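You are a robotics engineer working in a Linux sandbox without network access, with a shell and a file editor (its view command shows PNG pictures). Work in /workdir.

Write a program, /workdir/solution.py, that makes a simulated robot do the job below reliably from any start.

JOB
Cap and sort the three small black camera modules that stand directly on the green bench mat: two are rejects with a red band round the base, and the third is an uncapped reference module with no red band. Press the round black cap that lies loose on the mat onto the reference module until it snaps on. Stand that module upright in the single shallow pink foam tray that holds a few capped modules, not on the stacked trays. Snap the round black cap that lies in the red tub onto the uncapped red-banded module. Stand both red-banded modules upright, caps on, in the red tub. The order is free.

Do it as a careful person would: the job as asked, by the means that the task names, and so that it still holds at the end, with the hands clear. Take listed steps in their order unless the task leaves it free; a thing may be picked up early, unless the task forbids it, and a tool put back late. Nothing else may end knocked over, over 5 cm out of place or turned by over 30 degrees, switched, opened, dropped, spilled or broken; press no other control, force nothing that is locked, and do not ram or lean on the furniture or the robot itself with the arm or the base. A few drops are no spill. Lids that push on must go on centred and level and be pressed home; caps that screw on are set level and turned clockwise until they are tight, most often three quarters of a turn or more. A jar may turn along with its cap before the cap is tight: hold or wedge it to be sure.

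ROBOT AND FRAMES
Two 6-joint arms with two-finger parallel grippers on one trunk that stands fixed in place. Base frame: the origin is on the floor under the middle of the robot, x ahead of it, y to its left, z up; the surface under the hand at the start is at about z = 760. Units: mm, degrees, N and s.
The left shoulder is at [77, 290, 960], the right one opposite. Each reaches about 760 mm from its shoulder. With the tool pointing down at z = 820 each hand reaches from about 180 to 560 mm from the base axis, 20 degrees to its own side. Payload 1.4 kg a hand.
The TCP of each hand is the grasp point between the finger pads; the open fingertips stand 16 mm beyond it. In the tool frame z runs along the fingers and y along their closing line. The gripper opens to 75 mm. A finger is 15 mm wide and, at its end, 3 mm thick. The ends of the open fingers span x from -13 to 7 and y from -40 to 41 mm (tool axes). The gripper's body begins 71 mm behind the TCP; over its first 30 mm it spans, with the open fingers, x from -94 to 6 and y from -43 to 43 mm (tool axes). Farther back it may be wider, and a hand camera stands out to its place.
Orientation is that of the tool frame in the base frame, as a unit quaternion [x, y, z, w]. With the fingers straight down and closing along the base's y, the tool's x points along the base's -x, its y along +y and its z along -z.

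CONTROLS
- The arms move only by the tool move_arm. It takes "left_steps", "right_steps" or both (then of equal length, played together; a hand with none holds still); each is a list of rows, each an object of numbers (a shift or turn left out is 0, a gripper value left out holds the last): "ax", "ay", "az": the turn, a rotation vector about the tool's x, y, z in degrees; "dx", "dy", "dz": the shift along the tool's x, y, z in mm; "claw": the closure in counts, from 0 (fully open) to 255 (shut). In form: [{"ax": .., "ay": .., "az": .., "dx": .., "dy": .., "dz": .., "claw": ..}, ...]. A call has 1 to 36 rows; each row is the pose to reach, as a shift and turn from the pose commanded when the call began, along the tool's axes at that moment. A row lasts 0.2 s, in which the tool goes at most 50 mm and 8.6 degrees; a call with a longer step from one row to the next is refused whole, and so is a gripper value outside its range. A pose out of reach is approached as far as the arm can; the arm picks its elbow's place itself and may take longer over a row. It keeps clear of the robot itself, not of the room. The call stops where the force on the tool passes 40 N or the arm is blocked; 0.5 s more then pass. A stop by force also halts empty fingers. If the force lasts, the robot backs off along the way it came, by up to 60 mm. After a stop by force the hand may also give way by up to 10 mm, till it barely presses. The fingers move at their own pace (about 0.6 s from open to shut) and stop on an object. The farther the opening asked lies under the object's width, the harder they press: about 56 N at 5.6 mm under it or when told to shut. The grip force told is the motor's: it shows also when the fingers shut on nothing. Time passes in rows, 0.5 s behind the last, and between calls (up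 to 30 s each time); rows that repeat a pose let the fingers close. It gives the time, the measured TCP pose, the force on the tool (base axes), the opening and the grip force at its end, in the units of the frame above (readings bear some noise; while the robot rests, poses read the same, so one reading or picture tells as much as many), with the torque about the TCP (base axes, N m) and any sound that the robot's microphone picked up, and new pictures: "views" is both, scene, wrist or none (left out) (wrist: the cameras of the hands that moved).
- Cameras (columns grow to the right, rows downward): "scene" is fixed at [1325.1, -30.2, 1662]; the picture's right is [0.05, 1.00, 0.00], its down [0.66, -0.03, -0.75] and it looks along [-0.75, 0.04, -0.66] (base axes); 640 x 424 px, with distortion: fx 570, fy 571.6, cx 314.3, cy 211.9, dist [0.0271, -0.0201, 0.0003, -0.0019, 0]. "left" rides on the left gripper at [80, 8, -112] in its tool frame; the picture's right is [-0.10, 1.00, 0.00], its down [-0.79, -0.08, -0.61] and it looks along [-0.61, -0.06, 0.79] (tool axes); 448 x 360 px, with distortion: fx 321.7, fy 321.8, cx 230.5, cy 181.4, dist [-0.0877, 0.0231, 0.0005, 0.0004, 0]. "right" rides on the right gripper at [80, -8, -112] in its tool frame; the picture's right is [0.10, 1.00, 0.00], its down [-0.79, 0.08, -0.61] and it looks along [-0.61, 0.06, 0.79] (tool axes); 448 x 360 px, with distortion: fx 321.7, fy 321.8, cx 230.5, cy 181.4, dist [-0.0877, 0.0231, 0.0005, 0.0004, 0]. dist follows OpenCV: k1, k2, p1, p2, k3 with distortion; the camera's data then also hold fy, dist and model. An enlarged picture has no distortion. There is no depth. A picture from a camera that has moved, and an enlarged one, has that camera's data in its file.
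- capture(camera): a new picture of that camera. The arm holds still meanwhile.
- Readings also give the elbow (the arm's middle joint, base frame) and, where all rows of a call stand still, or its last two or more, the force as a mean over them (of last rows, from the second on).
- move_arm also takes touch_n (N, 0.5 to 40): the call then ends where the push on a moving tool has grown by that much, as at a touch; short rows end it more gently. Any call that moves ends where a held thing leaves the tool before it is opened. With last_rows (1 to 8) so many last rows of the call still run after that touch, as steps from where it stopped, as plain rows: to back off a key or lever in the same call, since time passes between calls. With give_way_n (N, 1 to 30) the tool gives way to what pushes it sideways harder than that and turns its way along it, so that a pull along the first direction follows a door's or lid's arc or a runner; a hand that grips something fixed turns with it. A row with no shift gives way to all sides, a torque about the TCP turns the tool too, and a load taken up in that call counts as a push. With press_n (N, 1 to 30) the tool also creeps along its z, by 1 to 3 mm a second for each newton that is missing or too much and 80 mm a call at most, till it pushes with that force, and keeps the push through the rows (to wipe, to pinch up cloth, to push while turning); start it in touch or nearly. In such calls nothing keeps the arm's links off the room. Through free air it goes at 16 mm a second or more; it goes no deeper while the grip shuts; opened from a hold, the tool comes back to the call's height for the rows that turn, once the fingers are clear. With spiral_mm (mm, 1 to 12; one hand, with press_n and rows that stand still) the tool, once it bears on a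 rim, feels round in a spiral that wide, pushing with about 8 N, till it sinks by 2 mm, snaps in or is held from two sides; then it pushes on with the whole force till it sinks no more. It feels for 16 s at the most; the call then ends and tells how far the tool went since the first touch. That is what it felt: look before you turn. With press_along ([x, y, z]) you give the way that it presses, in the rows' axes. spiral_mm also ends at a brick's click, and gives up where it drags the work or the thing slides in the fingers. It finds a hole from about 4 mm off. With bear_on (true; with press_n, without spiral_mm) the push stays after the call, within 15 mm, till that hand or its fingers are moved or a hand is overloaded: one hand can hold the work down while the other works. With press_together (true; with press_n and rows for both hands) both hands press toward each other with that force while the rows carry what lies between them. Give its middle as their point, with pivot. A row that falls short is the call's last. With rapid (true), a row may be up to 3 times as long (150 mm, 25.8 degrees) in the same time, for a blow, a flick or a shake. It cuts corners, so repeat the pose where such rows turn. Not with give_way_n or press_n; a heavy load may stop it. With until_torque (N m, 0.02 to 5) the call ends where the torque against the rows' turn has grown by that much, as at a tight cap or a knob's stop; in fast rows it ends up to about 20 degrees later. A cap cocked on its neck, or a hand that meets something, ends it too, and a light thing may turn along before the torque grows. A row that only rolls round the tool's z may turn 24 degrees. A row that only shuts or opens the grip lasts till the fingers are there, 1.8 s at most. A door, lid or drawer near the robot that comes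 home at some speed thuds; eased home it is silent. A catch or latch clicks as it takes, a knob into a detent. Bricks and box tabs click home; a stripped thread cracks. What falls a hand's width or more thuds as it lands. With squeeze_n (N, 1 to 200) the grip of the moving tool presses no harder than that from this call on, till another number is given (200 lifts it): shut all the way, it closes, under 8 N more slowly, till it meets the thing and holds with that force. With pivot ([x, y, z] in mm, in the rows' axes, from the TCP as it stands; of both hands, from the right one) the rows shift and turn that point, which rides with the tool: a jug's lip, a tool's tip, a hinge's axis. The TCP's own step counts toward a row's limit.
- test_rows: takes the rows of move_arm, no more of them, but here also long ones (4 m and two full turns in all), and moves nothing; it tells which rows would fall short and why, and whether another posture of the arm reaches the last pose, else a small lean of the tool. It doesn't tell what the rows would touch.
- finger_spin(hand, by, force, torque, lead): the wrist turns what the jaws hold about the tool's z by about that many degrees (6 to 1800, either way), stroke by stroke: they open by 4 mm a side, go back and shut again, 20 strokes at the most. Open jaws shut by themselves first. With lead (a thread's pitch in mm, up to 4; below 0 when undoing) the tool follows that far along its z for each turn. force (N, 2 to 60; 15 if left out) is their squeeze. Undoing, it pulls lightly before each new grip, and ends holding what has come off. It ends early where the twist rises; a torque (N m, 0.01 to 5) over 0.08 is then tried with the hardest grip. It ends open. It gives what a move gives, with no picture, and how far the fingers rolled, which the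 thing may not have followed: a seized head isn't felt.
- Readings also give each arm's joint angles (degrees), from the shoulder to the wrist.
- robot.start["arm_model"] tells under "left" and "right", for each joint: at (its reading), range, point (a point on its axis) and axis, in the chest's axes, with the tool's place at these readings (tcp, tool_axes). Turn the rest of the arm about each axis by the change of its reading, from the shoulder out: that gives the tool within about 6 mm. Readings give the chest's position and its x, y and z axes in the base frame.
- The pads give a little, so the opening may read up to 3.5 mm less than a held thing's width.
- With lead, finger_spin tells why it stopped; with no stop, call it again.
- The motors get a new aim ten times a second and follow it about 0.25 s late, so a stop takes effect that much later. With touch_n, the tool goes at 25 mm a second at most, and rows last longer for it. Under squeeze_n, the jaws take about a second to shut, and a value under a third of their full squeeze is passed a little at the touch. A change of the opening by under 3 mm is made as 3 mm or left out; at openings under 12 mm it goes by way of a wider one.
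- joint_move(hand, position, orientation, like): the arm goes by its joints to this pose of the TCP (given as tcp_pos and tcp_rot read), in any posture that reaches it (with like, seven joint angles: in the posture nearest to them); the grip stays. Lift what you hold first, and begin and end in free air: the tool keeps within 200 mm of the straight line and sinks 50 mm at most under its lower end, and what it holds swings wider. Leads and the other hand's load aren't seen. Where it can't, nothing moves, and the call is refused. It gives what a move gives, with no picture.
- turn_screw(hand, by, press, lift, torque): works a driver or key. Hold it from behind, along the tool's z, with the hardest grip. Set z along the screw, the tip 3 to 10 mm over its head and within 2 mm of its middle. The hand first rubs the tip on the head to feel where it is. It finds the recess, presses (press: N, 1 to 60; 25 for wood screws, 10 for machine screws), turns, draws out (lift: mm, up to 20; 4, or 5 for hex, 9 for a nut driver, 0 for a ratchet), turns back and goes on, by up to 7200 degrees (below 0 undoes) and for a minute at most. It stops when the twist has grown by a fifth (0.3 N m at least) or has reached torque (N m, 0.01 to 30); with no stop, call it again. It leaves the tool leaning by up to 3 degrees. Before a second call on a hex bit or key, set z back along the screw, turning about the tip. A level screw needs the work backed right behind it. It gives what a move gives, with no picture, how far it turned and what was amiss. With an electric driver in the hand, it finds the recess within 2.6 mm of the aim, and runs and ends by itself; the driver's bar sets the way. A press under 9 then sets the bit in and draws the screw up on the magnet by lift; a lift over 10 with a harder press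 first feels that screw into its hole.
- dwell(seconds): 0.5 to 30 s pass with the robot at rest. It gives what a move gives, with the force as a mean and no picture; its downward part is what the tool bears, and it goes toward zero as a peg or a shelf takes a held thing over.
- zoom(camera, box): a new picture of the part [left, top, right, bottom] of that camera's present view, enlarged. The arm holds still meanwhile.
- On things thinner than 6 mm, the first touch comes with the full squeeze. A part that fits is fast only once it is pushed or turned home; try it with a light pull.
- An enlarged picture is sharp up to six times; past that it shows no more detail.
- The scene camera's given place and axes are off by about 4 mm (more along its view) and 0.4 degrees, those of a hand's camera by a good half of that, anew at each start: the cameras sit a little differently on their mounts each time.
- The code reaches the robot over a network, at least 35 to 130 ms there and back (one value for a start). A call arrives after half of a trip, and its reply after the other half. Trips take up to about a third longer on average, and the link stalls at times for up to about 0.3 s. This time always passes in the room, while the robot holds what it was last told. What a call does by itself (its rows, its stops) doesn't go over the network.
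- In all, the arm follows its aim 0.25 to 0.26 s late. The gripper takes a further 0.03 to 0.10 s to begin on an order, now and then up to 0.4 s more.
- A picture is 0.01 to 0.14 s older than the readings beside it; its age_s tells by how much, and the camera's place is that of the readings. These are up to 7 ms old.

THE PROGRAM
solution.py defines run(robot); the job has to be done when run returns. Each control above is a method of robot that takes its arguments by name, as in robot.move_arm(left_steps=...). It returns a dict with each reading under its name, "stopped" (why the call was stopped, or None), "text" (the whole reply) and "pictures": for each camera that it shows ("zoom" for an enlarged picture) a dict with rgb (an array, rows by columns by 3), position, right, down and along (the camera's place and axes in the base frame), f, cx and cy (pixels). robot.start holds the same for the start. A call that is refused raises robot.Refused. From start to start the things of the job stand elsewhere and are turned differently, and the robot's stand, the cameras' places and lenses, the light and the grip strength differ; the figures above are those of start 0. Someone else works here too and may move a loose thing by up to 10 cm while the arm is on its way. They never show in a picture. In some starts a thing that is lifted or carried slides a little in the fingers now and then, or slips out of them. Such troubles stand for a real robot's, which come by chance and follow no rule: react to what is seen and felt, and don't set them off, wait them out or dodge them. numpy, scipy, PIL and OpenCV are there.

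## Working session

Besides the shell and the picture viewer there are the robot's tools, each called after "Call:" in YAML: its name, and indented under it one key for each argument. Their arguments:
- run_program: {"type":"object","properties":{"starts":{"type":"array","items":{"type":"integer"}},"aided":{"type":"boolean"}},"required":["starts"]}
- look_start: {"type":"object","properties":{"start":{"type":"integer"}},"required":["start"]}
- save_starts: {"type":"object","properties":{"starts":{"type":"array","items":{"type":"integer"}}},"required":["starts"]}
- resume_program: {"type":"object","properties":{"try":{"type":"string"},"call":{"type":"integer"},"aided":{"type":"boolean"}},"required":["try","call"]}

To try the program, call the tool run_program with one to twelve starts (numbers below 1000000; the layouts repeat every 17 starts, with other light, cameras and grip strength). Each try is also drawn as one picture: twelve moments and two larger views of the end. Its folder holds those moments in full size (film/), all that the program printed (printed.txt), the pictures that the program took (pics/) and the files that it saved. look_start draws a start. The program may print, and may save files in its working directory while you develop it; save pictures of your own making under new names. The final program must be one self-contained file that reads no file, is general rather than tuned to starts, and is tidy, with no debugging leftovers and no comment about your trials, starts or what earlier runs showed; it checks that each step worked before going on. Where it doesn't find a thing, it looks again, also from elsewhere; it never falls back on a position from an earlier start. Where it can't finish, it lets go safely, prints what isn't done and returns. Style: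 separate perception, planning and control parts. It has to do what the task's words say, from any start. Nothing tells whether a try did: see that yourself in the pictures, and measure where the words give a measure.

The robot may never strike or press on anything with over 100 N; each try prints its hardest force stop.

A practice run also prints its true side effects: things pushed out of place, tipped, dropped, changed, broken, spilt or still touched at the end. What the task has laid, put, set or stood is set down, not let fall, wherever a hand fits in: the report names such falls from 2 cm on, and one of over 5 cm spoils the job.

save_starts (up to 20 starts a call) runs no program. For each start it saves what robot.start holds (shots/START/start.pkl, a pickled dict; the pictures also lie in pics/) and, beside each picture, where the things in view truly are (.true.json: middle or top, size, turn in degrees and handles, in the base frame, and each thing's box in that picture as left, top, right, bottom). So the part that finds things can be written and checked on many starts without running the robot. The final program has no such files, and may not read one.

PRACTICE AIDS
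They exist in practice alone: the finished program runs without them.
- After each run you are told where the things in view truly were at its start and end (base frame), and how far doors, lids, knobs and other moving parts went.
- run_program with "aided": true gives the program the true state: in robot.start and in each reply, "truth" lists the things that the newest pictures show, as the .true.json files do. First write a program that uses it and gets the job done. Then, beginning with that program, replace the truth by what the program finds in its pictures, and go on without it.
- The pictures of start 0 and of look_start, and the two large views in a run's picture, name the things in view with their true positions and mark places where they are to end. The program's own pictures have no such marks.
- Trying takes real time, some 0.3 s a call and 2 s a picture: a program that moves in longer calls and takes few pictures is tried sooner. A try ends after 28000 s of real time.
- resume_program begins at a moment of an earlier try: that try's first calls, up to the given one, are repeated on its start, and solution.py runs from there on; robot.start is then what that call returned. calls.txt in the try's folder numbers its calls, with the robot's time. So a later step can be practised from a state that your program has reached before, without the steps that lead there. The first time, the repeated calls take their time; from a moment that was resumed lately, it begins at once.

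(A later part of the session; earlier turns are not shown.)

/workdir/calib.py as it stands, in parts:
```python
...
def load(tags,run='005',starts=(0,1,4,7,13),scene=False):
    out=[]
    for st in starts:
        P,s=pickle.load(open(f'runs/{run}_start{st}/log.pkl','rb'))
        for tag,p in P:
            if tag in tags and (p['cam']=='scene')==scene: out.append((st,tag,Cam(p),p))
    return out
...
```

Call:
run_program:
  starts: [2001,2002,2003,2004,2005,2006,2007,2008,2009,2010,2011,2012]

```text
start 2001: the program ran to its end; ended at 207 s after 236 calls; force stops 0; side effects: none; picture: runs/022_start2001/film.png
truly, at the start (base frame, mm): reference module middle [327.0, 98.0, 770.0], turned -118.0 degrees; foam work tray top [650.0, 149.0, 768.0], turned -90.0 degrees; red-banded reject module middle [381.0, -25.0, 770.0], turned -28.0 degrees; reject tub top [306.0, -191.0, 763.0], turned -152.0 degrees; red-banded reject module middle [300.0, -50.0, 770.0], turned -90.0 degrees; round cap middle [300.0, -50.0, 777.0], turned -90.0 degrees; round cap middle [360.0, 200.0, 766.0], turned -90.0 degrees; round cap middle [306.0, -191.0, 770.0], turned -152.0 degrees; reject tub middle [306.0, -191.0, 777.0], turned -152.0 degrees; round cap middle [507.0, -1.0, 785.0], turned 80.0 degrees; round cap middle [514.0, 34.0, 785.0], turned -150.0 degrees; camera module middle [507.0, -1.0, 778.0], turned 80.0 degrees; camera module middle [514.0, 34.0, 778.0], turned -150.0 degrees; round cap middle [548.0, 42.0, 785.0], turned -145.0 degrees; round cap middle [539.0, -3.0, 785.0], turned -140.0 degrees; camera module middle [548.0, 42.0, 778.0], turned -145.0 degrees
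truly, at the end (base frame, mm): reference module middle [651.0, 176.0, 778.0], turned -93.0 degrees; foam work tray top [650.0, 149.0, 768.0], turned -90.0 degrees; red-banded reject module middle [294.0, -169.0, 774.0], turned -123.0 degrees; reject tub top [306.0, -191.0, 763.0], turned -152.0 degrees; red-banded reject module middle [313.0, -203.0, 774.0], turned 172.0 degrees; round cap middle [313.0, -203.0, 781.0], turned 172.0 degrees; reject tub middle [306.0, -191.0, 777.0], turned -152.0 degrees; round cap middle [294.0, -169.0, 781.0], turned 129.0 degrees; oval cover middle [527.0, -400.0, 769.0], turned -109.0 degrees; oval cover middle [527.0, -431.0, 769.0], turned -73.0 degrees; oval cover middle [527.0, -465.0, 769.0], turned -66.0 degrees; cover dish middle [545.0, -450.0, 768.0], turned -90.0 degrees; oval cover middle [564.0, -399.0, 769.0], turned -98.0 degrees; oval cover middle [527.0, -502.0, 769.0], turned -76.0 degrees; oval cover middle [564.0, -433.0, 769.0], turned -96.0 degrees; oval cover middle [564.0, -469.0, 769.0], turned -83.0 degrees
Done: the reference module stands in the foam tray and both rejects in the red tub.

start 2002: the program ran to its end; ended at 218 s after 256 calls; force stops 0; side effects: none; picture: runs/022_start2002/film.png
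truly, at the start (base frame, mm): reference module middle [268.0, 86.0, 770.0], turned 85.0 degrees; foam work tray top [650.0, 99.0, 768.0], turned -90.0 degrees; red-banded reject module middle [305.0, -150.0, 770.0], turned -179.0 degrees; reject tub top [324.0, -256.0, 763.0], turned 4.0 degrees; red-banded reject module middle [300.0, -100.0, 770.0], turned -90.0 degrees; round cap middle [324.0, -256.0, 770.0], turned 4.0 degrees; reject tub middle [324.0, -256.0, 777.0], turned 4.0 degrees; round cap middle [300.0, -100.0, 777.0], turned -90.0 degrees; round cap middle [360.0, 150.0, 766.0], turned -90.0 degrees; round cap middle [507.0, -51.0, 785.0], turned 80.0 degrees; camera module middle [507.0, -51.0, 778.0], turned 80.0 degrees; round cap middle [539.0, -53.0, 785.0], turned -140.0 degrees; camera module middle [539.0, -53.0, 778.0], turned -140.0 degrees; round cap middle [514.0, -16.0, 785.0], turned -150.0 degrees; camera module middle [514.0, -16.0, 778.0], turned -150.0 degrees; camera module middle [627.0, -203.0, 823.0], turned -88.0 degrees
truly, at the end (base frame, mm): reference module middle [649.0, 121.0, 778.0], turned 117.0 degrees; foam work tray top [650.0, 99.0, 768.0], turned -90.0 degrees; red-banded reject module middle [325.0, -278.0, 774.0], turned -102.0 degrees; reject tub top [324.0, -256.0, 763.0], turned 4.0 degrees; red-banded reject module middle [324.0, -244.0, 774.0], turned -42.0 degrees; round cap middle [325.0, -278.0, 781.0], turned 82.0 degrees; round cap middle [324.0, -244.0, 781.0], turned -42.0 degrees; reject tub middle [324.0, -256.0, 777.0], turned 4.0 degrees; oval cover middle [527.0, -450.0, 769.0], turned -109.0 degrees; oval cover middle [527.0, -481.0, 769.0], turned -73.0 degrees; oval cover middle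 [527.0, -515.0, 769.0], turned -66.0 degrees; oval cover middle [564.0, -449.0, 769.0], turned -98.0 degrees; cover dish middle [545.0, -500.0, 768.0], turned -90.0 degrees; oval cover middle [564.0, -483.0, 769.0], turned -96.0 degrees; oval cover middle [527.0, -552.0, 769.0], turned -76.0 degrees; camera module middle [626.0, -304.0, 823.0], turned -93.0 degrees
Done: the reference module stands in the foam tray and both rejects in the red tub.

start 2003: the program ran to its end; ended at 193 s after 216 calls; force stops 0; side effects: none; picture: runs/022_start2003/film.png
truly, at the start (base frame, mm): reference module middle [277.0, 150.0, 770.0], turned -53.0 degrees; foam work tray top [650.0, 99.0, 768.0], turned -90.0 degrees; red-banded reject module middle [239.0, -73.0, 770.0], turned 16.0 degrees; reject tub top [386.0, -232.0, 763.0], turned -28.0 degrees; red-banded reject module middle [300.0, -100.0, 770.0], turned -90.0 degrees; round cap middle [386.0, -232.0, 770.0], turned -28.0 degrees; reject tub middle [386.0, -232.0, 777.0], turned -28.0 degrees; round cap middle [300.0, -100.0, 777.0], turned -90.0 degrees; round cap middle [360.0, 150.0, 766.0], turned -90.0 degrees; round cap middle [507.0, -51.0, 785.0], turned 80.0 degrees; camera module middle [507.0, -51.0, 778.0], turned 80.0 degrees; round cap middle [539.0, -53.0, 785.0], turned -140.0 degrees; round cap middle [514.0, -16.0, 785.0], turned -150.0 degrees; camera module middle [539.0, -53.0, 778.0], turned -140.0 degrees; camera module middle [514.0, -16.0, 778.0], turned -150.0 degrees; camera module middle [627.0, -203.0, 823.0], turned -88.0 degrees
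truly, at the end (base frame, mm): reference module middle [649.0, 125.0, 778.0], turned -33.0 degrees; foam work tray top [650.0, 99.0, 768.0], turned -90.0 degrees; red-banded reject module middle [375.0, -254.0, 774.0], turned 17.0 degrees; reject tub top [386.0, -232.0, 763.0], turned -28.0 degrees; red-banded reject module middle [391.0, -221.0, 774.0], turned -71.0 degrees; round cap middle [375.0, -254.0, 781.0], turned -40.0 degrees; reject tub middle [386.0, -232.0, 777.0], turned -28.0 degrees; round cap middle [391.0, -221.0, 781.0], turned -71.0 degrees; oval cover middle [527.0, -450.0, 769.0], turned -109.0 degrees; oval cover middle [527.0, -481.0, 769.0], turned -73.0 degrees; oval cover middle [527.0, -515.0, 769.0], turned -66.0 degrees; oval cover middle [564.0, -449.0, 769.0], turned -98.0 degrees; cover dish middle [545.0, -500.0, 768.0], turned -90.0 degrees; oval cover middle [564.0, -483.0, 769.0], turned -96.0 degrees; oval cover middle [527.0, -552.0, 769.0], turned -76.0 degrees; camera module middle [626.0, -304.0, 823.0], turned -93.0 degrees
Done: the reference module stands in the foam tray and both rejects in the red tub.

start 2004: the program ran to its end; ended at 233 s after 389 calls; force stops 0; side effects: none; picture: runs/022_start2004/film.png
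truly, at the start (base frame, mm): reference module middle [257.0, 122.0, 770.0], turned 173.0 degrees; foam work tray top [689.0, 176.0, 768.0], turned 91.0 degrees; red-banded reject module middle [374.0, 153.0, 770.0], turned 2.0 degrees; reject tub top [279.0, -191.0, 763.0], turned -130.0 degrees; red-banded reject module middle [300.0, -50.0, 770.0], turned -90.0 degrees; round cap middle [300.0, -50.0, 777.0], turned -90.0 degrees; round cap middle [360.0, 200.0, 766.0], turned -90.0 degrees; round cap middle [465.0, 285.0, 785.0], turned 116.0 degrees; round cap middle [499.0, 180.0, 785.0], turned -19.0 degrees; camera module middle [465.0, 285.0, 778.0], turned 116.0 degrees; camera module middle [499.0, 180.0, 778.0], turned -19.0 degrees; round cap middle [279.0, -191.0, 770.0], turned -130.0 degrees; round cap middle [465.0, 311.0, 785.0], turned -29.0 degrees; reject tub middle [279.0, -191.0, 777.0], turned -130.0 degrees; oval cover middle [498.0, 243.0, 773.0], turned 99.0 degrees; camera module middle [465.0, 311.0, 778.0], turned -29.0 degrees
truly, at the end (base frame, mm): reference module middle [655.0, 164.0, 778.0], turned -166.0 degrees; foam work tray top [689.0, 176.0, 768.0], turned 91.0 degrees; red-banded reject module middle [261.0, -178.0, 774.0], turned -111.0 degrees; reject tub top [279.0, -191.0, 763.0], turned -130.0 degrees; red-banded reject module middle [288.0, -201.0, 774.0], turned -172.0 degrees; round cap middle [288.0, -201.0, 781.0], turned -172.0 degrees; round cap middle [261.0, -178.0, 781.0], turned -118.0 degrees; reject tub middle [279.0, -191.0, 777.0], turned -130.0 degrees; round cap middle [465.0, 311.0, 785.0], turned -29.0 degrees; round cap middle [465.0, 285.0, 785.0], turned 116.0 degrees; camera module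 middle [465.0, 311.0, 778.0], turned -29.0 degrees; camera module middle [465.0, 285.0, 778.0], turned 116.0 degrees; round cap middle [481.0, 332.0, 785.0], turned -4.0 degrees; camera module middle [481.0, 332.0, 778.0], turned -4.0 degrees; round cap middle [491.0, 307.0, 785.0], turned 31.0 degrees; camera module middle [491.0, 307.0, 778.0], turned 31.0 degrees
Done: the reference module stands in the foam tray and both rejects in the red tub.

start 2005: the program ran to its end; ended at 263 s after 271 calls; force stops 0; side effects: none; picture: runs/022_start2005/film.png
truly, at the start (base frame, mm): reference module middle [372.0, -44.0, 770.0], turned 26.0 degrees; foam work tray top [650.0, 99.0, 768.0], turned -90.0 degrees; red-banded reject module middle [261.0, 60.0, 770.0], turned -158.0 degrees; reject tub top [382.0, -217.0, 763.0], turned 92.0 degrees; red-banded reject module middle [300.0, -100.0, 770.0], turned -90.0 degrees; round cap middle [360.0, 150.0, 766.0], turned -90.0 degrees; round cap middle [300.0, -100.0, 777.0], turned -90.0 degrees; round cap middle [382.0, -217.0, 770.0], turned 92.0 degrees; reject tub middle [382.0, -217.0, 777.0], turned 92.0 degrees; round cap middle [507.0, -51.0, 785.0], turned 80.0 degrees; camera module middle [507.0, -51.0, 778.0], turned 80.0 degrees; round cap middle [514.0, -16.0, 785.0], turned -150.0 degrees; round cap middle [539.0, -53.0, 785.0], turned -140.0 degrees; camera module middle [514.0, -16.0, 778.0], turned -150.0 degrees; camera module middle [539.0, -53.0, 778.0], turned -140.0 degrees; round cap middle [548.0, -8.0, 785.0], turned -145.0 degrees
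truly, at the end (base frame, mm): reference module middle [653.0, 134.0, 778.0], turned 57.0 degrees; foam work tray top [650.0, 99.0, 768.0], turned -90.0 degrees; red-banded reject module middle [356.0, -219.0, 774.0], turned 149.0 degrees; reject tub top [382.0, -217.0, 763.0], turned 92.0 degrees; red-banded reject module middle [394.0, -218.0, 774.0], turned -125.0 degrees; round cap middle [356.0, -219.0, 781.0], turned 101.0 degrees; round cap middle [394.0, -218.0, 781.0], turned -125.0 degrees; reject tub middle [382.0, -217.0, 777.0], turned 92.0 degrees; oval cover middle [527.0, -450.0, 769.0], turned -109.0 degrees; oval cover middle [527.0, -481.0, 769.0], turned -73.0 degrees; oval cover middle [527.0, -515.0, 769.0], turned -66.0 degrees; oval cover middle [564.0, -449.0, 769.0], turned -98.0 degrees; cover dish middle [545.0, -500.0, 768.0], turned -90.0 degrees; oval cover middle [564.0, -483.0, 769.0], turned -96.0 degrees; oval cover middle [527.0, -552.0, 769.0], turned -76.0 degrees; camera module middle [626.0, -304.0, 823.0], turned -93.0 degrees
Done: the reference module stands in the foam tray and both rejects in the red tub.

start 2006: the program ran to its end; ended at 240 s after 247 calls; force stops 0; side effects: none; picture: runs/022_start2006/film.png
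truly, at the start (base frame, mm): reference module middle [267.0, 84.0, 770.0], turned 11.0 degrees; foam work tray top [650.0, 99.0, 768.0], turned -90.0 degrees; red-banded reject module middle [376.0, -73.0, 770.0], turned -65.0 degrees; reject tub top [305.0, -185.0, 763.0], turned -81.0 degrees; red-banded reject module middle [300.0, -100.0, 770.0], turned -90.0 degrees; round cap middle [305.0, -185.0, 770.0], turned -81.0 degrees; reject tub middle [305.0, -185.0, 777.0], turned -81.0 degrees; round cap middle [360.0, 150.0, 766.0], turned -90.0 degrees; round cap middle [300.0, -100.0, 777.0], turned -90.0 degrees; round cap middle [507.0, -51.0, 785.0], turned 80.0 degrees; camera module middle [507.0, -51.0, 778.0], turned 80.0 degrees; round cap middle [539.0, -53.0, 785.0], turned -140.0 degrees; round cap middle [514.0, -16.0, 785.0], turned -150.0 degrees; camera module middle [539.0, -53.0, 778.0], turned -140.0 degrees; camera module middle [514.0, -16.0, 778.0], turned -150.0 degrees; camera module middle [628.0, -169.0, 823.0], turned -81.0 degrees
truly, at the end (base frame, mm): reference module middle [659.0, 132.0, 778.0], turned 42.0 degrees; foam work tray top [650.0, 99.0, 768.0], turned -90.0 degrees; red-banded reject module middle [280.0, -189.0, 774.0], turned -82.0 degrees; reject tub top [305.0, -185.0, 763.0], turned -81.0 degrees; red-banded reject module middle [318.0, -190.0, 774.0], turned -122.0 degrees; round cap middle [280.0, -189.0, 781.0], turned -66.0 degrees; round cap middle [318.0, -190.0, 781.0], turned -122.0 degrees; reject tub middle [305.0, -185.0, 777.0], turned -81.0 degrees; oval cover middle [527.0, -450.0, 769.0], turned -109.0 degrees; oval cover middle [527.0, -481.0, 769.0], turned -73.0 degrees; oval cover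 middle [527.0, -515.0, 769.0], turned -66.0 degrees; oval cover middle [564.0, -449.0, 769.0], turned -98.0 degrees; cover dish middle [545.0, -500.0, 768.0], turned -90.0 degrees; oval cover middle [564.0, -483.0, 769.0], turned -96.0 degrees; oval cover middle [527.0, -552.0, 769.0], turned -76.0 degrees; camera module middle [626.0, -304.0, 823.0], turned -93.0 degrees
Done: the reference module stands in the foam tray and both rejects in the red tub.

start 2007: the program ran to its end; ended at 211 s after 251 calls; force stops 0; side effects: none; picture: runs/022_start2007/film.png
truly, at the start (base frame, mm): reference module middle [273.0, 91.0, 770.0], turned -166.0 degrees; foam work tray top [692.0, 108.0, 768.0], turned 93.0 degrees; red-banded reject module middle [379.0, -53.0, 770.0], turned -48.0 degrees; reject tub top [385.0, -256.0, 763.0], turned -150.0 degrees; red-banded reject module middle [300.0, -100.0, 770.0], turned -90.0 degrees; round cap middle [360.0, 150.0, 766.0], turned -90.0 degrees; round cap middle [300.0, -100.0, 777.0], turned -90.0 degrees; round cap middle [466.0, 211.0, 785.0], turned 118.0 degrees; camera module middle [466.0, 211.0, 778.0], turned 118.0 degrees; round cap middle [465.0, 238.0, 785.0], turned -27.0 degrees; round cap middle [385.0, -256.0, 770.0], turned -150.0 degrees; reject tub middle [385.0, -256.0, 777.0], turned -150.0 degrees; round cap middle [503.0, 108.0, 785.0], turned -17.0 degrees; camera module middle [503.0, 108.0, 778.0], turned -17.0 degrees; oval cover middle [501.0, 170.0, 773.0], turned 101.0 degrees; round cap middle [491.0, 234.0, 785.0], turned 33.0 degrees
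truly, at the end (base frame, mm): reference module middle [637.0, 137.0, 778.0], turned -139.0 degrees; foam work tray top [693.0, 108.0, 768.0], turned 93.0 degrees; red-banded reject module middle [374.0, -234.0, 774.0], turned -134.0 degrees; reject tub top [385.0, -256.0, 763.0], turned -150.0 degrees; red-banded reject module middle [392.0, -267.0, 774.0], turned 176.0 degrees; round cap middle [374.0, -234.0, 781.0], turned 131.0 degrees; round cap middle [392.0, -267.0, 781.0], turned 175.0 degrees; reject tub middle [385.0, -256.0, 777.0], turned -150.0 degrees; round cap middle [465.0, 238.0, 785.0], turned -27.0 degrees; round cap middle [481.0, 259.0, 785.0], turned -2.0 degrees; round cap middle [466.0, 211.0, 785.0], turned 118.0 degrees; camera module middle [481.0, 259.0, 778.0], turned -2.0 degrees; camera module middle [466.0, 211.0, 778.0], turned 118.0 degrees; round cap middle [491.0, 234.0, 785.0], turned 33.0 degrees; camera module middle [491.0, 234.0, 778.0], turned 33.0 degrees; round cap middle [511.0, 260.0, 785.0], turned -37.0 degrees
Done: the reference module stands in the foam tray and both rejects in the red tub.

start 2008: the program ran to its end; ended at 293 s after 303 calls; force stops 0; side effects: none; picture: runs/022_start2008/film.png
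truly, at the start (base frame, mm): reference module middle [325.0, -110.0, 770.0], turned 179.0 degrees; foam work tray top [641.0, 67.0, 768.0], turned -87.0 degrees; red-banded reject module middle [349.0, -29.0, 770.0], turned -38.0 degrees; reject tub top [305.0, -307.0, 763.0], turned 95.0 degrees; red-banded reject module middle [300.0, -150.0, 770.0], turned -90.0 degrees; round cap middle [305.0, -307.0, 770.0], turned 95.0 degrees; reject tub middle [305.0, -307.0, 777.0], turned 95.0 degrees; round cap middle [300.0, -150.0, 777.0], turned -90.0 degrees; round cap middle [360.0, 100.0, 766.0], turned -90.0 degrees; round cap middle [506.0, -90.0, 785.0], turned 83.0 degrees; round cap middle [511.0, -55.0, 785.0], turned -147.0 degrees; camera module middle [506.0, -90.0, 778.0], turned 83.0 degrees; camera module middle [511.0, -55.0, 778.0], turned -147.0 degrees; round cap middle [538.0, -91.0, 785.0], turned -137.0 degrees; camera module middle [538.0, -91.0, 778.0], turned -137.0 degrees; round cap middle [544.0, -45.0, 785.0], turned -142.0 degrees
truly, at the end (base frame, mm): reference module middle [637.0, 76.0, 778.0], turned -164.0 degrees; foam work tray top [641.0, 67.0, 768.0], turned -87.0 degrees; red-banded reject module middle [277.0, -309.0, 774.0], turned -84.0 degrees; reject tub top [305.0, -307.0, 763.0], turned 95.0 degrees; red-banded reject module middle [317.0, -307.0, 774.0], turned -126.0 degrees; round cap middle [277.0, -309.0, 781.0], turned 88.0 degrees; round cap middle [317.0, -307.0, 781.0], turned -126.0 degrees; reject tub middle [305.0, -307.0, 777.0], turned 95.0 degrees; oval cover middle [527.0, -500.0, 769.0], turned -109.0 degrees; oval cover middle [527.0, -531.0, 769.0], turned -73.0 degrees; round cap middle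 [506.0, -90.0, 785.0], turned 83.0 degrees; camera module middle [506.0, -90.0, 778.0], turned 83.0 degrees; oval cover middle [564.0, -499.0, 769.0], turned -98.0 degrees; oval cover middle [527.0, -565.0, 769.0], turned -66.0 degrees; camera module middle [627.0, -320.0, 823.0], turned -87.0 degrees; camera module middle [626.0, -354.0, 823.0], turned -93.0 degrees
Done: the reference module stands in the foam tray and both rejects in the red tub.

start 2009: the program ran to its end; ended at 238 s after 281 calls; force stops 0; side effects: none; picture: runs/022_start2009/film.png
truly, at the start (base frame, mm): reference module middle [283.0, -23.0, 770.0], turned -170.0 degrees; foam work tray top [700.0, 49.0, 768.0], turned -90.0 degrees; red-banded reject module middle [423.0, -175.0, 770.0], turned 143.0 degrees; reject tub top [432.0, -269.0, 763.0], turned 85.0 degrees; red-banded reject module middle [350.0, -150.0, 770.0], turned -90.0 degrees; round cap middle [350.0, -150.0, 777.0], turned -90.0 degrees; round cap middle [432.0, -269.0, 770.0], turned 85.0 degrees; reject tub middle [432.0, -269.0, 777.0], turned 85.0 degrees; round cap middle [410.0, 100.0, 766.0], turned -90.0 degrees; round cap middle [557.0, -101.0, 785.0], turned 80.0 degrees; camera module middle [557.0, -101.0, 778.0], turned 80.0 degrees; round cap middle [564.0, -66.0, 785.0], turned -150.0 degrees; round cap middle [589.0, -103.0, 785.0], turned -140.0 degrees; camera module middle [564.0, -66.0, 778.0], turned -150.0 degrees; camera module middle [589.0, -103.0, 778.0], turned -140.0 degrees; round cap middle [598.0, -58.0, 785.0], turned -145.0 degrees
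truly, at the end (base frame, mm): reference module middle [647.0, 132.0, 778.0], turned -128.0 degrees; foam work tray top [700.0, 49.0, 768.0], turned -90.0 degrees; red-banded reject module middle [405.0, -269.0, 774.0], turned 130.0 degrees; reject tub top [432.0, -269.0, 763.0], turned 85.0 degrees; red-banded reject module middle [445.0, -271.0, 774.0], turned -121.0 degrees; round cap middle [405.0, -269.0, 781.0], turned 95.0 degrees; reject tub middle [432.0, -269.0, 777.0], turned 85.0 degrees; round cap middle [445.0, -271.0, 781.0], turned -121.0 degrees; oval cover middle [577.0, -500.0, 769.0], turned -109.0 degrees; round cap middle [557.0, -101.0, 785.0], turned 80.0 degrees; camera module middle [557.0, -101.0, 778.0], turned 80.0 degrees; oval cover middle [577.0, -531.0, 769.0], turned -73.0 degrees; oval cover middle [577.0, -565.0, 769.0], turned -66.0 degrees; round cap middle [589.0, -103.0, 785.0], turned -140.0 degrees; oval cover middle [614.0, -499.0, 769.0], turned -98.0 degrees; round cap middle [564.0, -66.0, 785.0], turned -150.0 degrees
Done: the reference module stands in the foam tray and both rejects in the red tub.

start 2010: the program ran to its end; ended at 228 s after 250 calls; force stops 0; side effects: none; picture: runs/022_start2010/film.png
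truly, at the start (base frame, mm): reference module middle [239.0, -7.0, 770.0], turned 80.0 degrees; foam work tray top [601.0, 127.0, 768.0], turned -92.0 degrees; red-banded reject module middle [316.0, 43.0, 770.0], turned 163.0 degrees; reject tub top [339.0, -226.0, 763.0], turned 143.0 degrees; red-banded reject module middle [300.0, -100.0, 770.0], turned -90.0 degrees; round cap middle [360.0, 150.0, 766.0], turned -90.0 degrees; round cap middle [300.0, -100.0, 777.0], turned -90.0 degrees; round cap middle [460.0, 17.0, 785.0], turned -152.0 degrees; camera module middle [460.0, 17.0, 778.0], turned -152.0 degrees; round cap middle [452.0, -17.0, 785.0], turned 78.0 degrees; camera module middle [452.0, -17.0, 778.0], turned 78.0 degrees; round cap middle [494.0, 24.0, 785.0], turned -147.0 degrees; camera module middle [494.0, 24.0, 778.0], turned -147.0 degrees; round cap middle [484.0, -21.0, 785.0], turned -142.0 degrees; camera module middle [484.0, -21.0, 778.0], turned -142.0 degrees; round cap middle [339.0, -226.0, 770.0], turned 143.0 degrees
truly, at the end (base frame, mm): reference module middle [626.0, 113.0, 778.0], turned 119.0 degrees; foam work tray top [601.0, 127.0, 768.0], turned -92.0 degrees; red-banded reject module middle [324.0, -247.0, 774.0], turned 78.0 degrees; reject tub top [339.0, -226.0, 763.0], turned 143.0 degrees; red-banded reject module middle [348.0, -216.0, 774.0], turned -80.0 degrees; round cap middle [324.0, -247.0, 781.0], turned 133.0 degrees; reject tub middle [339.0, -226.0, 777.0], turned 143.0 degrees; round cap middle [348.0, -216.0, 781.0], turned -87.0 degrees; oval cover middle [527.0, -450.0, 769.0], turned -109.0 degrees; oval cover middle [527.0, -481.0, 769.0], turned -73.0 degrees; oval cover middle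 [527.0, -515.0, 769.0], turned -66.0 degrees; oval cover middle [564.0, -449.0, 769.0], turned -98.0 degrees; cover dish middle [545.0, -500.0, 768.0], turned -90.0 degrees; oval cover middle [564.0, -483.0, 769.0], turned -96.0 degrees; oval cover middle [527.0, -552.0, 769.0], turned -76.0 degrees; round cap middle [452.0, -17.0, 785.0], turned 78.0 degrees
Done: the reference module stands in the foam tray and both rejects in the red tub.

start 2011: the program ran to its end; ended at 255 s after 419 calls; force stops 0; side effects: none; picture: runs/022_start2011/film.png
truly, at the start (base frame, mm): reference module middle [364.0, 20.0, 770.0], turned 140.0 degrees; foam work tray top [694.0, 113.0, 768.0], turned -93.0 degrees; red-banded reject module middle [371.0, 88.0, 770.0], turned 51.0 degrees; reject tub top [361.0, -204.0, 763.0], turned 33.0 degrees; red-banded reject module middle [300.0, -100.0, 770.0], turned -90.0 degrees; round cap middle [300.0, -100.0, 777.0], turned -90.0 degrees; round cap middle [360.0, 150.0, 766.0], turned -90.0 degrees; round cap middle [361.0, -204.0, 770.0], turned 33.0 degrees; reject tub middle [361.0, -204.0, 777.0], turned 33.0 degrees; round cap middle [544.0, -30.0, 785.0], turned 77.0 degrees; round cap middle [552.0, 5.0, 785.0], turned -153.0 degrees; camera module middle [544.0, -30.0, 778.0], turned 77.0 degrees; camera module middle [552.0, 5.0, 778.0], turned -153.0 degrees; round cap middle [587.0, 11.0, 785.0], turned -148.0 degrees; round cap middle [575.0, -33.0, 785.0], turned -143.0 degrees; camera module middle [587.0, 11.0, 778.0], turned -148.0 degrees
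truly, at the end (base frame, mm): reference module middle [661.0, 170.0, 778.0], turned 172.0 degrees; foam work tray top [694.0, 113.0, 768.0], turned -93.0 degrees; red-banded reject module middle [346.0, -183.0, 774.0], turned -70.0 degrees; reject tub top [361.0, -204.0, 763.0], turned 33.0 degrees; red-banded reject module middle [369.0, -216.0, 774.0], turned 173.0 degrees; round cap middle [369.0, -216.0, 781.0], turned 173.0 degrees; round cap middle [346.0, -183.0, 781.0], turned -45.0 degrees; reject tub middle [361.0, -204.0, 777.0], turned 33.0 degrees; oval cover middle [564.0, -449.0, 769.0], turned -98.0 degrees; cover dish middle [545.0, -500.0, 768.0], turned -90.0 degrees; camera module middle [626.0, -304.0, 823.0], turned -93.0 degrees; camera module middle [627.0, -270.0, 823.0], turned -87.0 degrees; camera module middle [626.0, -236.0, 823.0], turned -84.0 degrees; camera module middle [627.0, -203.0, 823.0], turned -88.0 degrees; camera module middle [628.0, -169.0, 823.0], turned -81.0 degrees; camera module middle [660.0, -304.0, 823.0], turned -90.0 degrees
Done: the reference module stands in the foam tray and both rejects in the red tub.

start 2012: the program ran to its end; ended at 277 s after 456 calls; force stops 0; side effects: none; picture: runs/022_start2012/film.png
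truly, at the start (base frame, mm): reference module middle [326.0, -1.0, 770.0], turned -1.0 degrees; foam work tray top [650.0, 99.0, 768.0], turned -90.0 degrees; red-banded reject module middle [365.0, 82.0, 770.0], turned -30.0 degrees; reject tub top [318.0, -222.0, 763.0], turned 96.0 degrees; red-banded reject module middle [300.0, -100.0, 770.0], turned -90.0 degrees; round cap middle [300.0, -100.0, 777.0], turned -90.0 degrees; round cap middle [360.0, 150.0, 766.0], turned -90.0 degrees; round cap middle [318.0, -222.0, 770.0], turned 96.0 degrees; reject tub middle [318.0, -222.0, 777.0], turned 96.0 degrees; round cap middle [507.0, -51.0, 785.0], turned 80.0 degrees; round cap middle [514.0, -16.0, 785.0], turned -150.0 degrees; camera module middle [507.0, -51.0, 778.0], turned 80.0 degrees; camera module middle [514.0, -16.0, 778.0], turned -150.0 degrees; round cap middle [539.0, -53.0, 785.0], turned -140.0 degrees; round cap middle [548.0, -8.0, 785.0], turned -145.0 degrees; camera module middle [539.0, -53.0, 778.0], turned -140.0 degrees
truly, at the end (base frame, mm): reference module middle [644.0, 131.0, 778.0], turned 33.0 degrees; foam work tray top [650.0, 99.0, 768.0], turned -90.0 degrees; red-banded reject module middle [295.0, -225.0, 774.0], turned -85.0 degrees; reject tub top [318.0, -222.0, 763.0], turned 96.0 degrees; red-banded reject module middle [331.0, -222.0, 774.0], turned -118.0 degrees; round cap middle [295.0, -225.0, 781.0], turned 106.0 degrees; round cap middle [331.0, -222.0, 781.0], turned -118.0 degrees; reject tub middle [318.0, -222.0, 777.0], turned 96.0 degrees; oval cover middle [564.0, -449.0, 769.0], turned -98.0 degrees; cover dish middle [545.0, -500.0, 768.0], turned -90.0 degrees; camera module middle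 [626.0, -304.0, 823.0], turned -93.0 degrees; camera module middle [627.0, -270.0, 823.0], turned -87.0 degrees; round cap middle [507.0, -51.0, 785.0], turned 80.0 degrees; camera module middle [626.0, -236.0, 823.0], turned -84.0 degrees; camera module middle [507.0, -51.0, 778.0], turned 80.0 degrees; camera module middle [627.0, -203.0, 823.0], turned -88.0 degrees
Setback: a thing is not where it was seen
Done: the reference module stands in the foam tray and both rejects in the red tub.
```

```bash
cd /workdir; head -c 900 runs/022_start2012/calls.txt; echo; ls runs/022_start2012 runs/022_start2012/film; ls runs/022_start2012/pics | wc -l; grep -c . runs/022_start2012/calls.txt; grep -il "pop" runs/022*/calls.txt; cut -d' ' -f1-3 runs/022_start2012/calls.txt | awk '{k=$3; if(k!=p){printf "%s@%s:%s ", $1,$2,k}; p=k}' | grep -o "[0-9]*@[0-9.]*:capture" | tr '\n' ' '
```

```text
1 2.4 s move_arm
2 4.7 s move_arm
3 4.8 s capture
4 6.8 s zoom
5 6.9 s zoom
6 7.2 s zoom
7 7.5 s zoom
8 7.8 s zoom
9 8.1 s zoom
10 8.2 s zoom
11 8.4 s zoom
12 8.5 s zoom
13 8.7 s test_rows
14 8.8 s test_rows
15 11.5 s move_arm
16 11.6 s zoom
17 11.8 s zoom
18 13.1 s move_arm
19 14.6 s move_arm
20 14.7 s zoom
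21 14.8 s zoom
22 16.9 s move_arm
23 16.9 s zoom
24 18.9 s move_arm
25 20.1 s move_arm
26 20.1 s zoom
27 21.1 s move_arm
28 23.6 s move_arm
29 23.6 s zoom
30 23.8 s zoom
31 25.2 s move_arm
32 25.2 s zoom
33 25.6 s zoom
34 27.9 s move_arm
35 27.9 s zoom
36 30.1 s move_arm
37 32.0 s move_arm
38 33.0 s move_arm
39 33.7 s move_arm
40 34.7 s move_arm
41 35.6 s move_arm
42 36.6 s move_arm
43 37.6 s move_arm
44 38.5 s move_arm
45 39.5 s move_arm
46 40.4 s move_arm
47 41.4 s move_arm
48 42.5 s move_arm
49 43.8 s move_arm
50 43.8 s zoom
51 44.2 s test_rows
52 44.3 s test_rows
53 44.3 s test_r
runs/022_start2012:
calls.txt
film
film.png
pics
printed.txt
solution.py

runs/022_start2012/film:
00_0s.png
01_24s.png
02_41s.png
03_65s.png
04_89s.png
05_97s.png
06_119s.png
07_140s.png
08_169s.png
09_212s.png
10_250s.png
11_277s.png
318
456
```

View /workdir/runs/022_start2012/film.png

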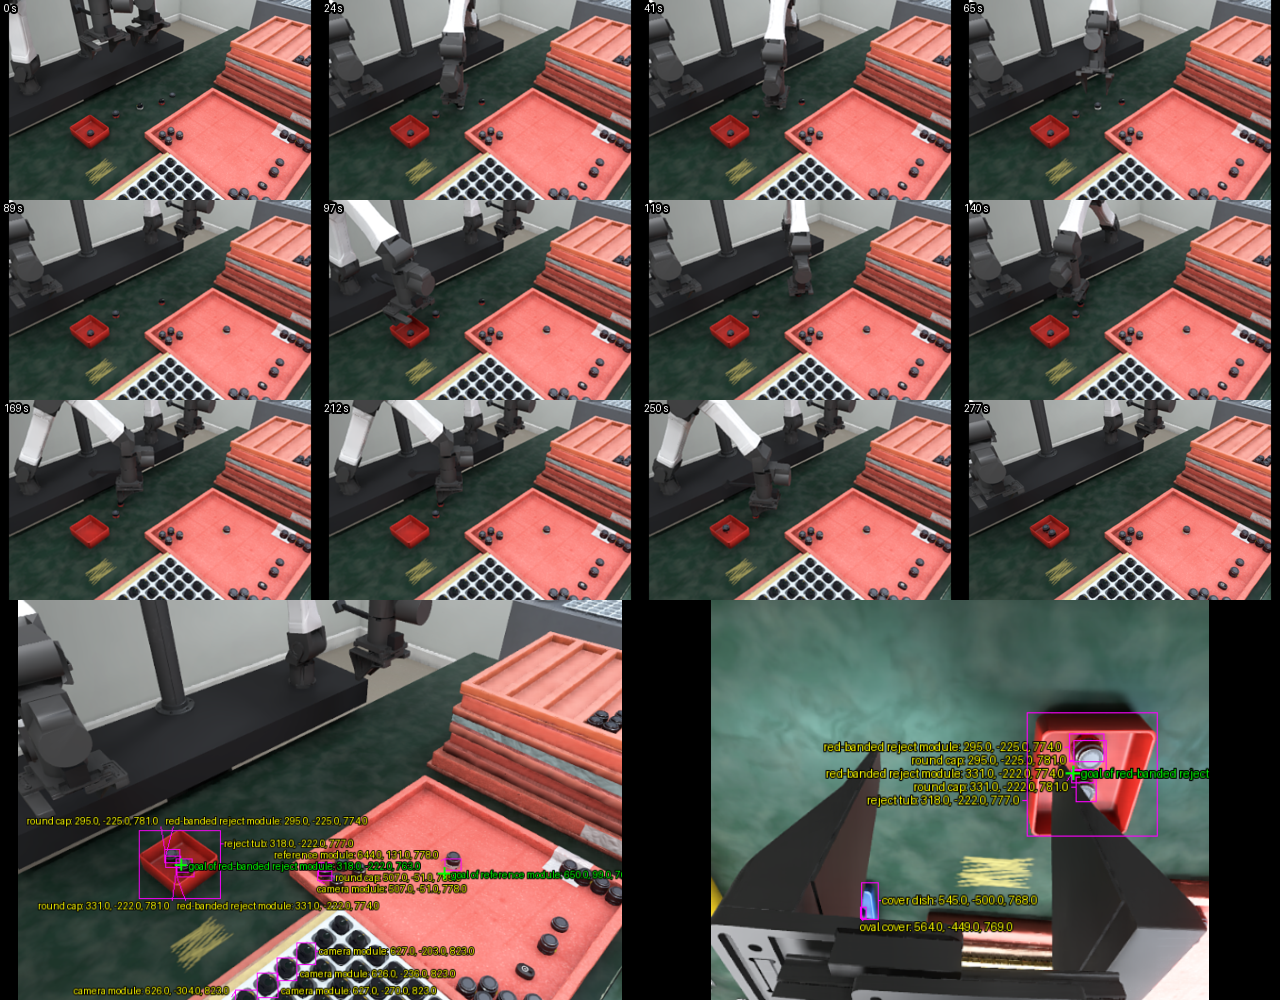

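```bash
cd /workdir; awk '$2>95 && $2<150' runs/022_start2012/calls.txt | awk '{printf "%s@%s:%s ", $1,$2,substr($4,1,2)}'; echo; ls runs/022_start2012/pics | grep png | tr '\n' ' ' | sed 's/.png//g' | cut -c1-2500
```

```text
121@96.2:mo 122@96.2:ca 123@96.7:zo 124@96.7:zo 125@97.0:te 126@98.9:mo 127@102.2:mo 128@102.2:zo 129@102.4:zo 130@103.7:mo 131@103.7:zo 132@106.9:mo 133@107.0:ca 134@108.5:zo 135@108.6:zo 136@108.8:zo 137@109.1:zo 138@109.2:zo 139@109.4:zo 140@109.5:zo 141@112.6:mo 142@112.6:zo 143@112.7:zo 144@113.3:zo 145@114.0:te 146@114.9:mo 147@115.0:zo 148@115.2:zo 149@116.5:mo 150@116.6:zo 151@118.6:mo 152@118.6:zo 153@121.6:mo 154@122.8:mo 155@122.8:zo 156@123.3:te 157@123.4:te 158@123.4:te 159@123.4:te 160@123.5:te 161@123.5:te 162@123.6:te 163@123.6:te 164@123.7:te 165@123.7:te 166@123.8:te 167@123.8:te 168@123.8:te 169@123.9:te 170@123.9:te 171@124.0:te 172@124.0:te 173@124.1:te 174@124.1:te 175@124.2:te 176@124.2:te 177@124.3:te 178@124.3:te 179@124.4:te 180@124.4:te 181@124.5:te 182@124.5:te 183@124.6:te 184@124.6:te 185@124.7:te 186@124.7:te 187@124.7:te 188@124.8:te 189@124.8:te 190@124.9:te 191@124.9:te 192@125.0:te 193@125.0:te 194@125.1:te 195@125.1:te 196@125.2:te 197@125.2:te 198@125.2:te 199@125.3:te 200@125.3:te 201@125.4:te 202@125.4:te 203@125.5:te 204@125.5:te 205@125.6:te 206@125.6:te 207@125.7:te 208@125.7:te 209@125.8:te 210@125.8:te 211@125.8:te 212@125.9:te 213@125.9:te 214@126.0:te 215@126.0:te 216@126.1:te 217@126.1:te 218@126.2:te 219@126.2:te 220@126.2:te 221@126.3:te 222@126.3:te 223@126.4:te 224@126.4:te 225@126.5:te 226@126.5:te 227@126.5:te 228@126.6:te 229@126.6:te 230@126.7:te 231@126.7:te 232@126.8:te 233@126.9:te 234@127.0:te 235@127.0:te 236@127.1:te 237@127.1:te 238@127.2:te 239@127.2:te 240@127.3:te 241@127.3:te 242@127.4:te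 243@127.4:te 244@127.5:te 245@127.5:te 246@127.5:te 247@127.6:te 248@127.7:te 249@127.7:te 250@127.8:te 251@127.8:te 252@127.8:te 253@127.9:te 254@127.9:te 255@128.0:te 256@128.0:te 257@128.1:te 258@128.1:te 259@128.2:te 260@128.2:te 261@128.2:te 262@128.3:te 263@128.3:te 264@128.4:te 265@128.4:te 266@128.5:te 267@128.5:te 268@128.6:te 269@128.6:te 270@128.7:te 271@128.7:te 272@128.8:te 273@128.8:te 274@128.8:te 275@128.9:te 276@128.9:te 277@129.0:te 278@129.0:te 279@129.1:te 280@129.1:te 281@129.1:te 282@129.2:te 283@129.2:te 284@129.3:te 285@129.3:te 286@129.4:te 287@129.4:te 288@129.5:te 289@129.5:te 290@129.6:te 291@129.6:te 292@129.6:te 293@129.7:te 294@129.7:te 295@129.8:te 296@129.8:te 297@129.9:te 298@129.9:te 299@130.1:te 300@130.8:mo 301@133.0:mo 302@133.1:zo 303@133.1:zo 304@134.9:mo 305@135.0:zo 306@136.7:mo 307@137.4:mo 308@139.2:mo 309@140.3:mo 310@140.4:zo 311@143.8:mo 312@143.9:ca 313@145.3:zo 314@145.4:zo 315@145.6:zo 316@145.9:zo 317@146.0:zo 318@146.2:zo 319@146.3:zo 320@146.5:te 321@146.6:te 322@148.5:mo 323@148.6:zo 324@148.8:zo 
000_left 000_right 000_scene 003_scene 004_zoom 005_zoom 006_zoom 007_zoom 008_zoom 009_zoom 010_zoom 011_zoom 012_zoom 017_zoom 018_zoom 021_zoom 022_zoom 025_zoom 028_zoom 032_zoom 033_zoom 035_zoom 036_zoom 038_zoom 056_zoom 066_zoom 067_zoom 070_zoom 077_zoom 079_scene 080_zoom 081_zoom 082_zoom 083_zoom 084_zoom 085_zoom 086_zoom 087_zoom 091_zoom 092_zoom 094_zoom 096_zoom 100_zoom 105_zoom 106_zoom 108_zoom 114_zoom 117_scene 118_zoom 119_zoom 120_zoom 121_zoom 122_zoom 123_zoom 124_zoom 125_zoom 126_scene 127_zoom 128_zoom 129_zoom 130_zoom 131_zoom 132_zoom 133_zoom 135_right 136_zoom 138_zoom 143_zoom 144_zoom 146_zoom 148_scene 149_zoom 150_zoom 151_zoom 152_zoom 153_zoom 154_zoom 155_zoom 157_zoom 159_zoom 160_zoom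 163_zoom 164_zoom 166_zoom 169_zoom 172_zoom 321_zoom 322_zoom 324_zoom 330_zoom 332_scene 333_zoom 334_zoom 335_zoom 336_zoom 337_zoom 338_zoom 339_zoom 343_zoom 344_zoom 348_zoom 349_zoom 351_zoom 353_zoom 356_zoom 360_zoom 361_zoom 363_zoom 364_zoom 366_zoom 370_zoom 373_zoom 382_zoom 388_zoom 394_zoom 397_zoom 411_zoom 416_right 418_zoom 419_zoom 421_zoom 426_zoom 428_scene 429_zoom 430_zoom 431_zoom 432_zoom 433_zoom 434_zoom 436_right 437_zoom 438_zoom 441_zoom 442_zoom 444_zoom 446_zoom 450_zoom 454_right 456_zoom 457_zoom 459_zoom 466_zoom 468_scene 469_zoom 470_zoom 471_zoom 472_zoom 473_zoom 475_right 476_zoom 477_zoom 478_zoom 480_scene 481_zoom 482_zoom 483_zoom 484_zoom 485_zoom 486_zoom 
```

```bash
cd /workdir; python - <<'E'
from PIL import Image, ImageDraw
import json
ids=['143_zoom','144_zoom','146_zoom','159_zoom','160_zoom','163_zoom']
W,H=400,322
im=Image.new('RGB',(W*3,H*2))
for i,n in enumerate(ids):
    p=Image.open(f'runs/022_start2012/pics/{n}.png').convert('RGB').resize((W,H)); ImageDraw.Draw(p).text((4,4),n,fill='yellow')
    im.paste(p,(W*(i%3),H*(i//3)))
    j=json.load(open(f'runs/022_start2012/pics/{n}.json')); print(n,j.get('position'),j.get('f'))
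im.save('/tmp/v.png')
E
```

```text
143_zoom [314.0, 135.8, 949.6] 506.9
144_zoom [313.9, 135.7, 949.6] 1297.5
146_zoom [312.9, 139.3, 935.7] 1194.7
159_zoom [300.8, 147.3, 969.9] 929.8
160_zoom [300.8, 147.3, 969.9] 1313.2
163_zoom [266.2, 168.8, 956.2] 506.2
```

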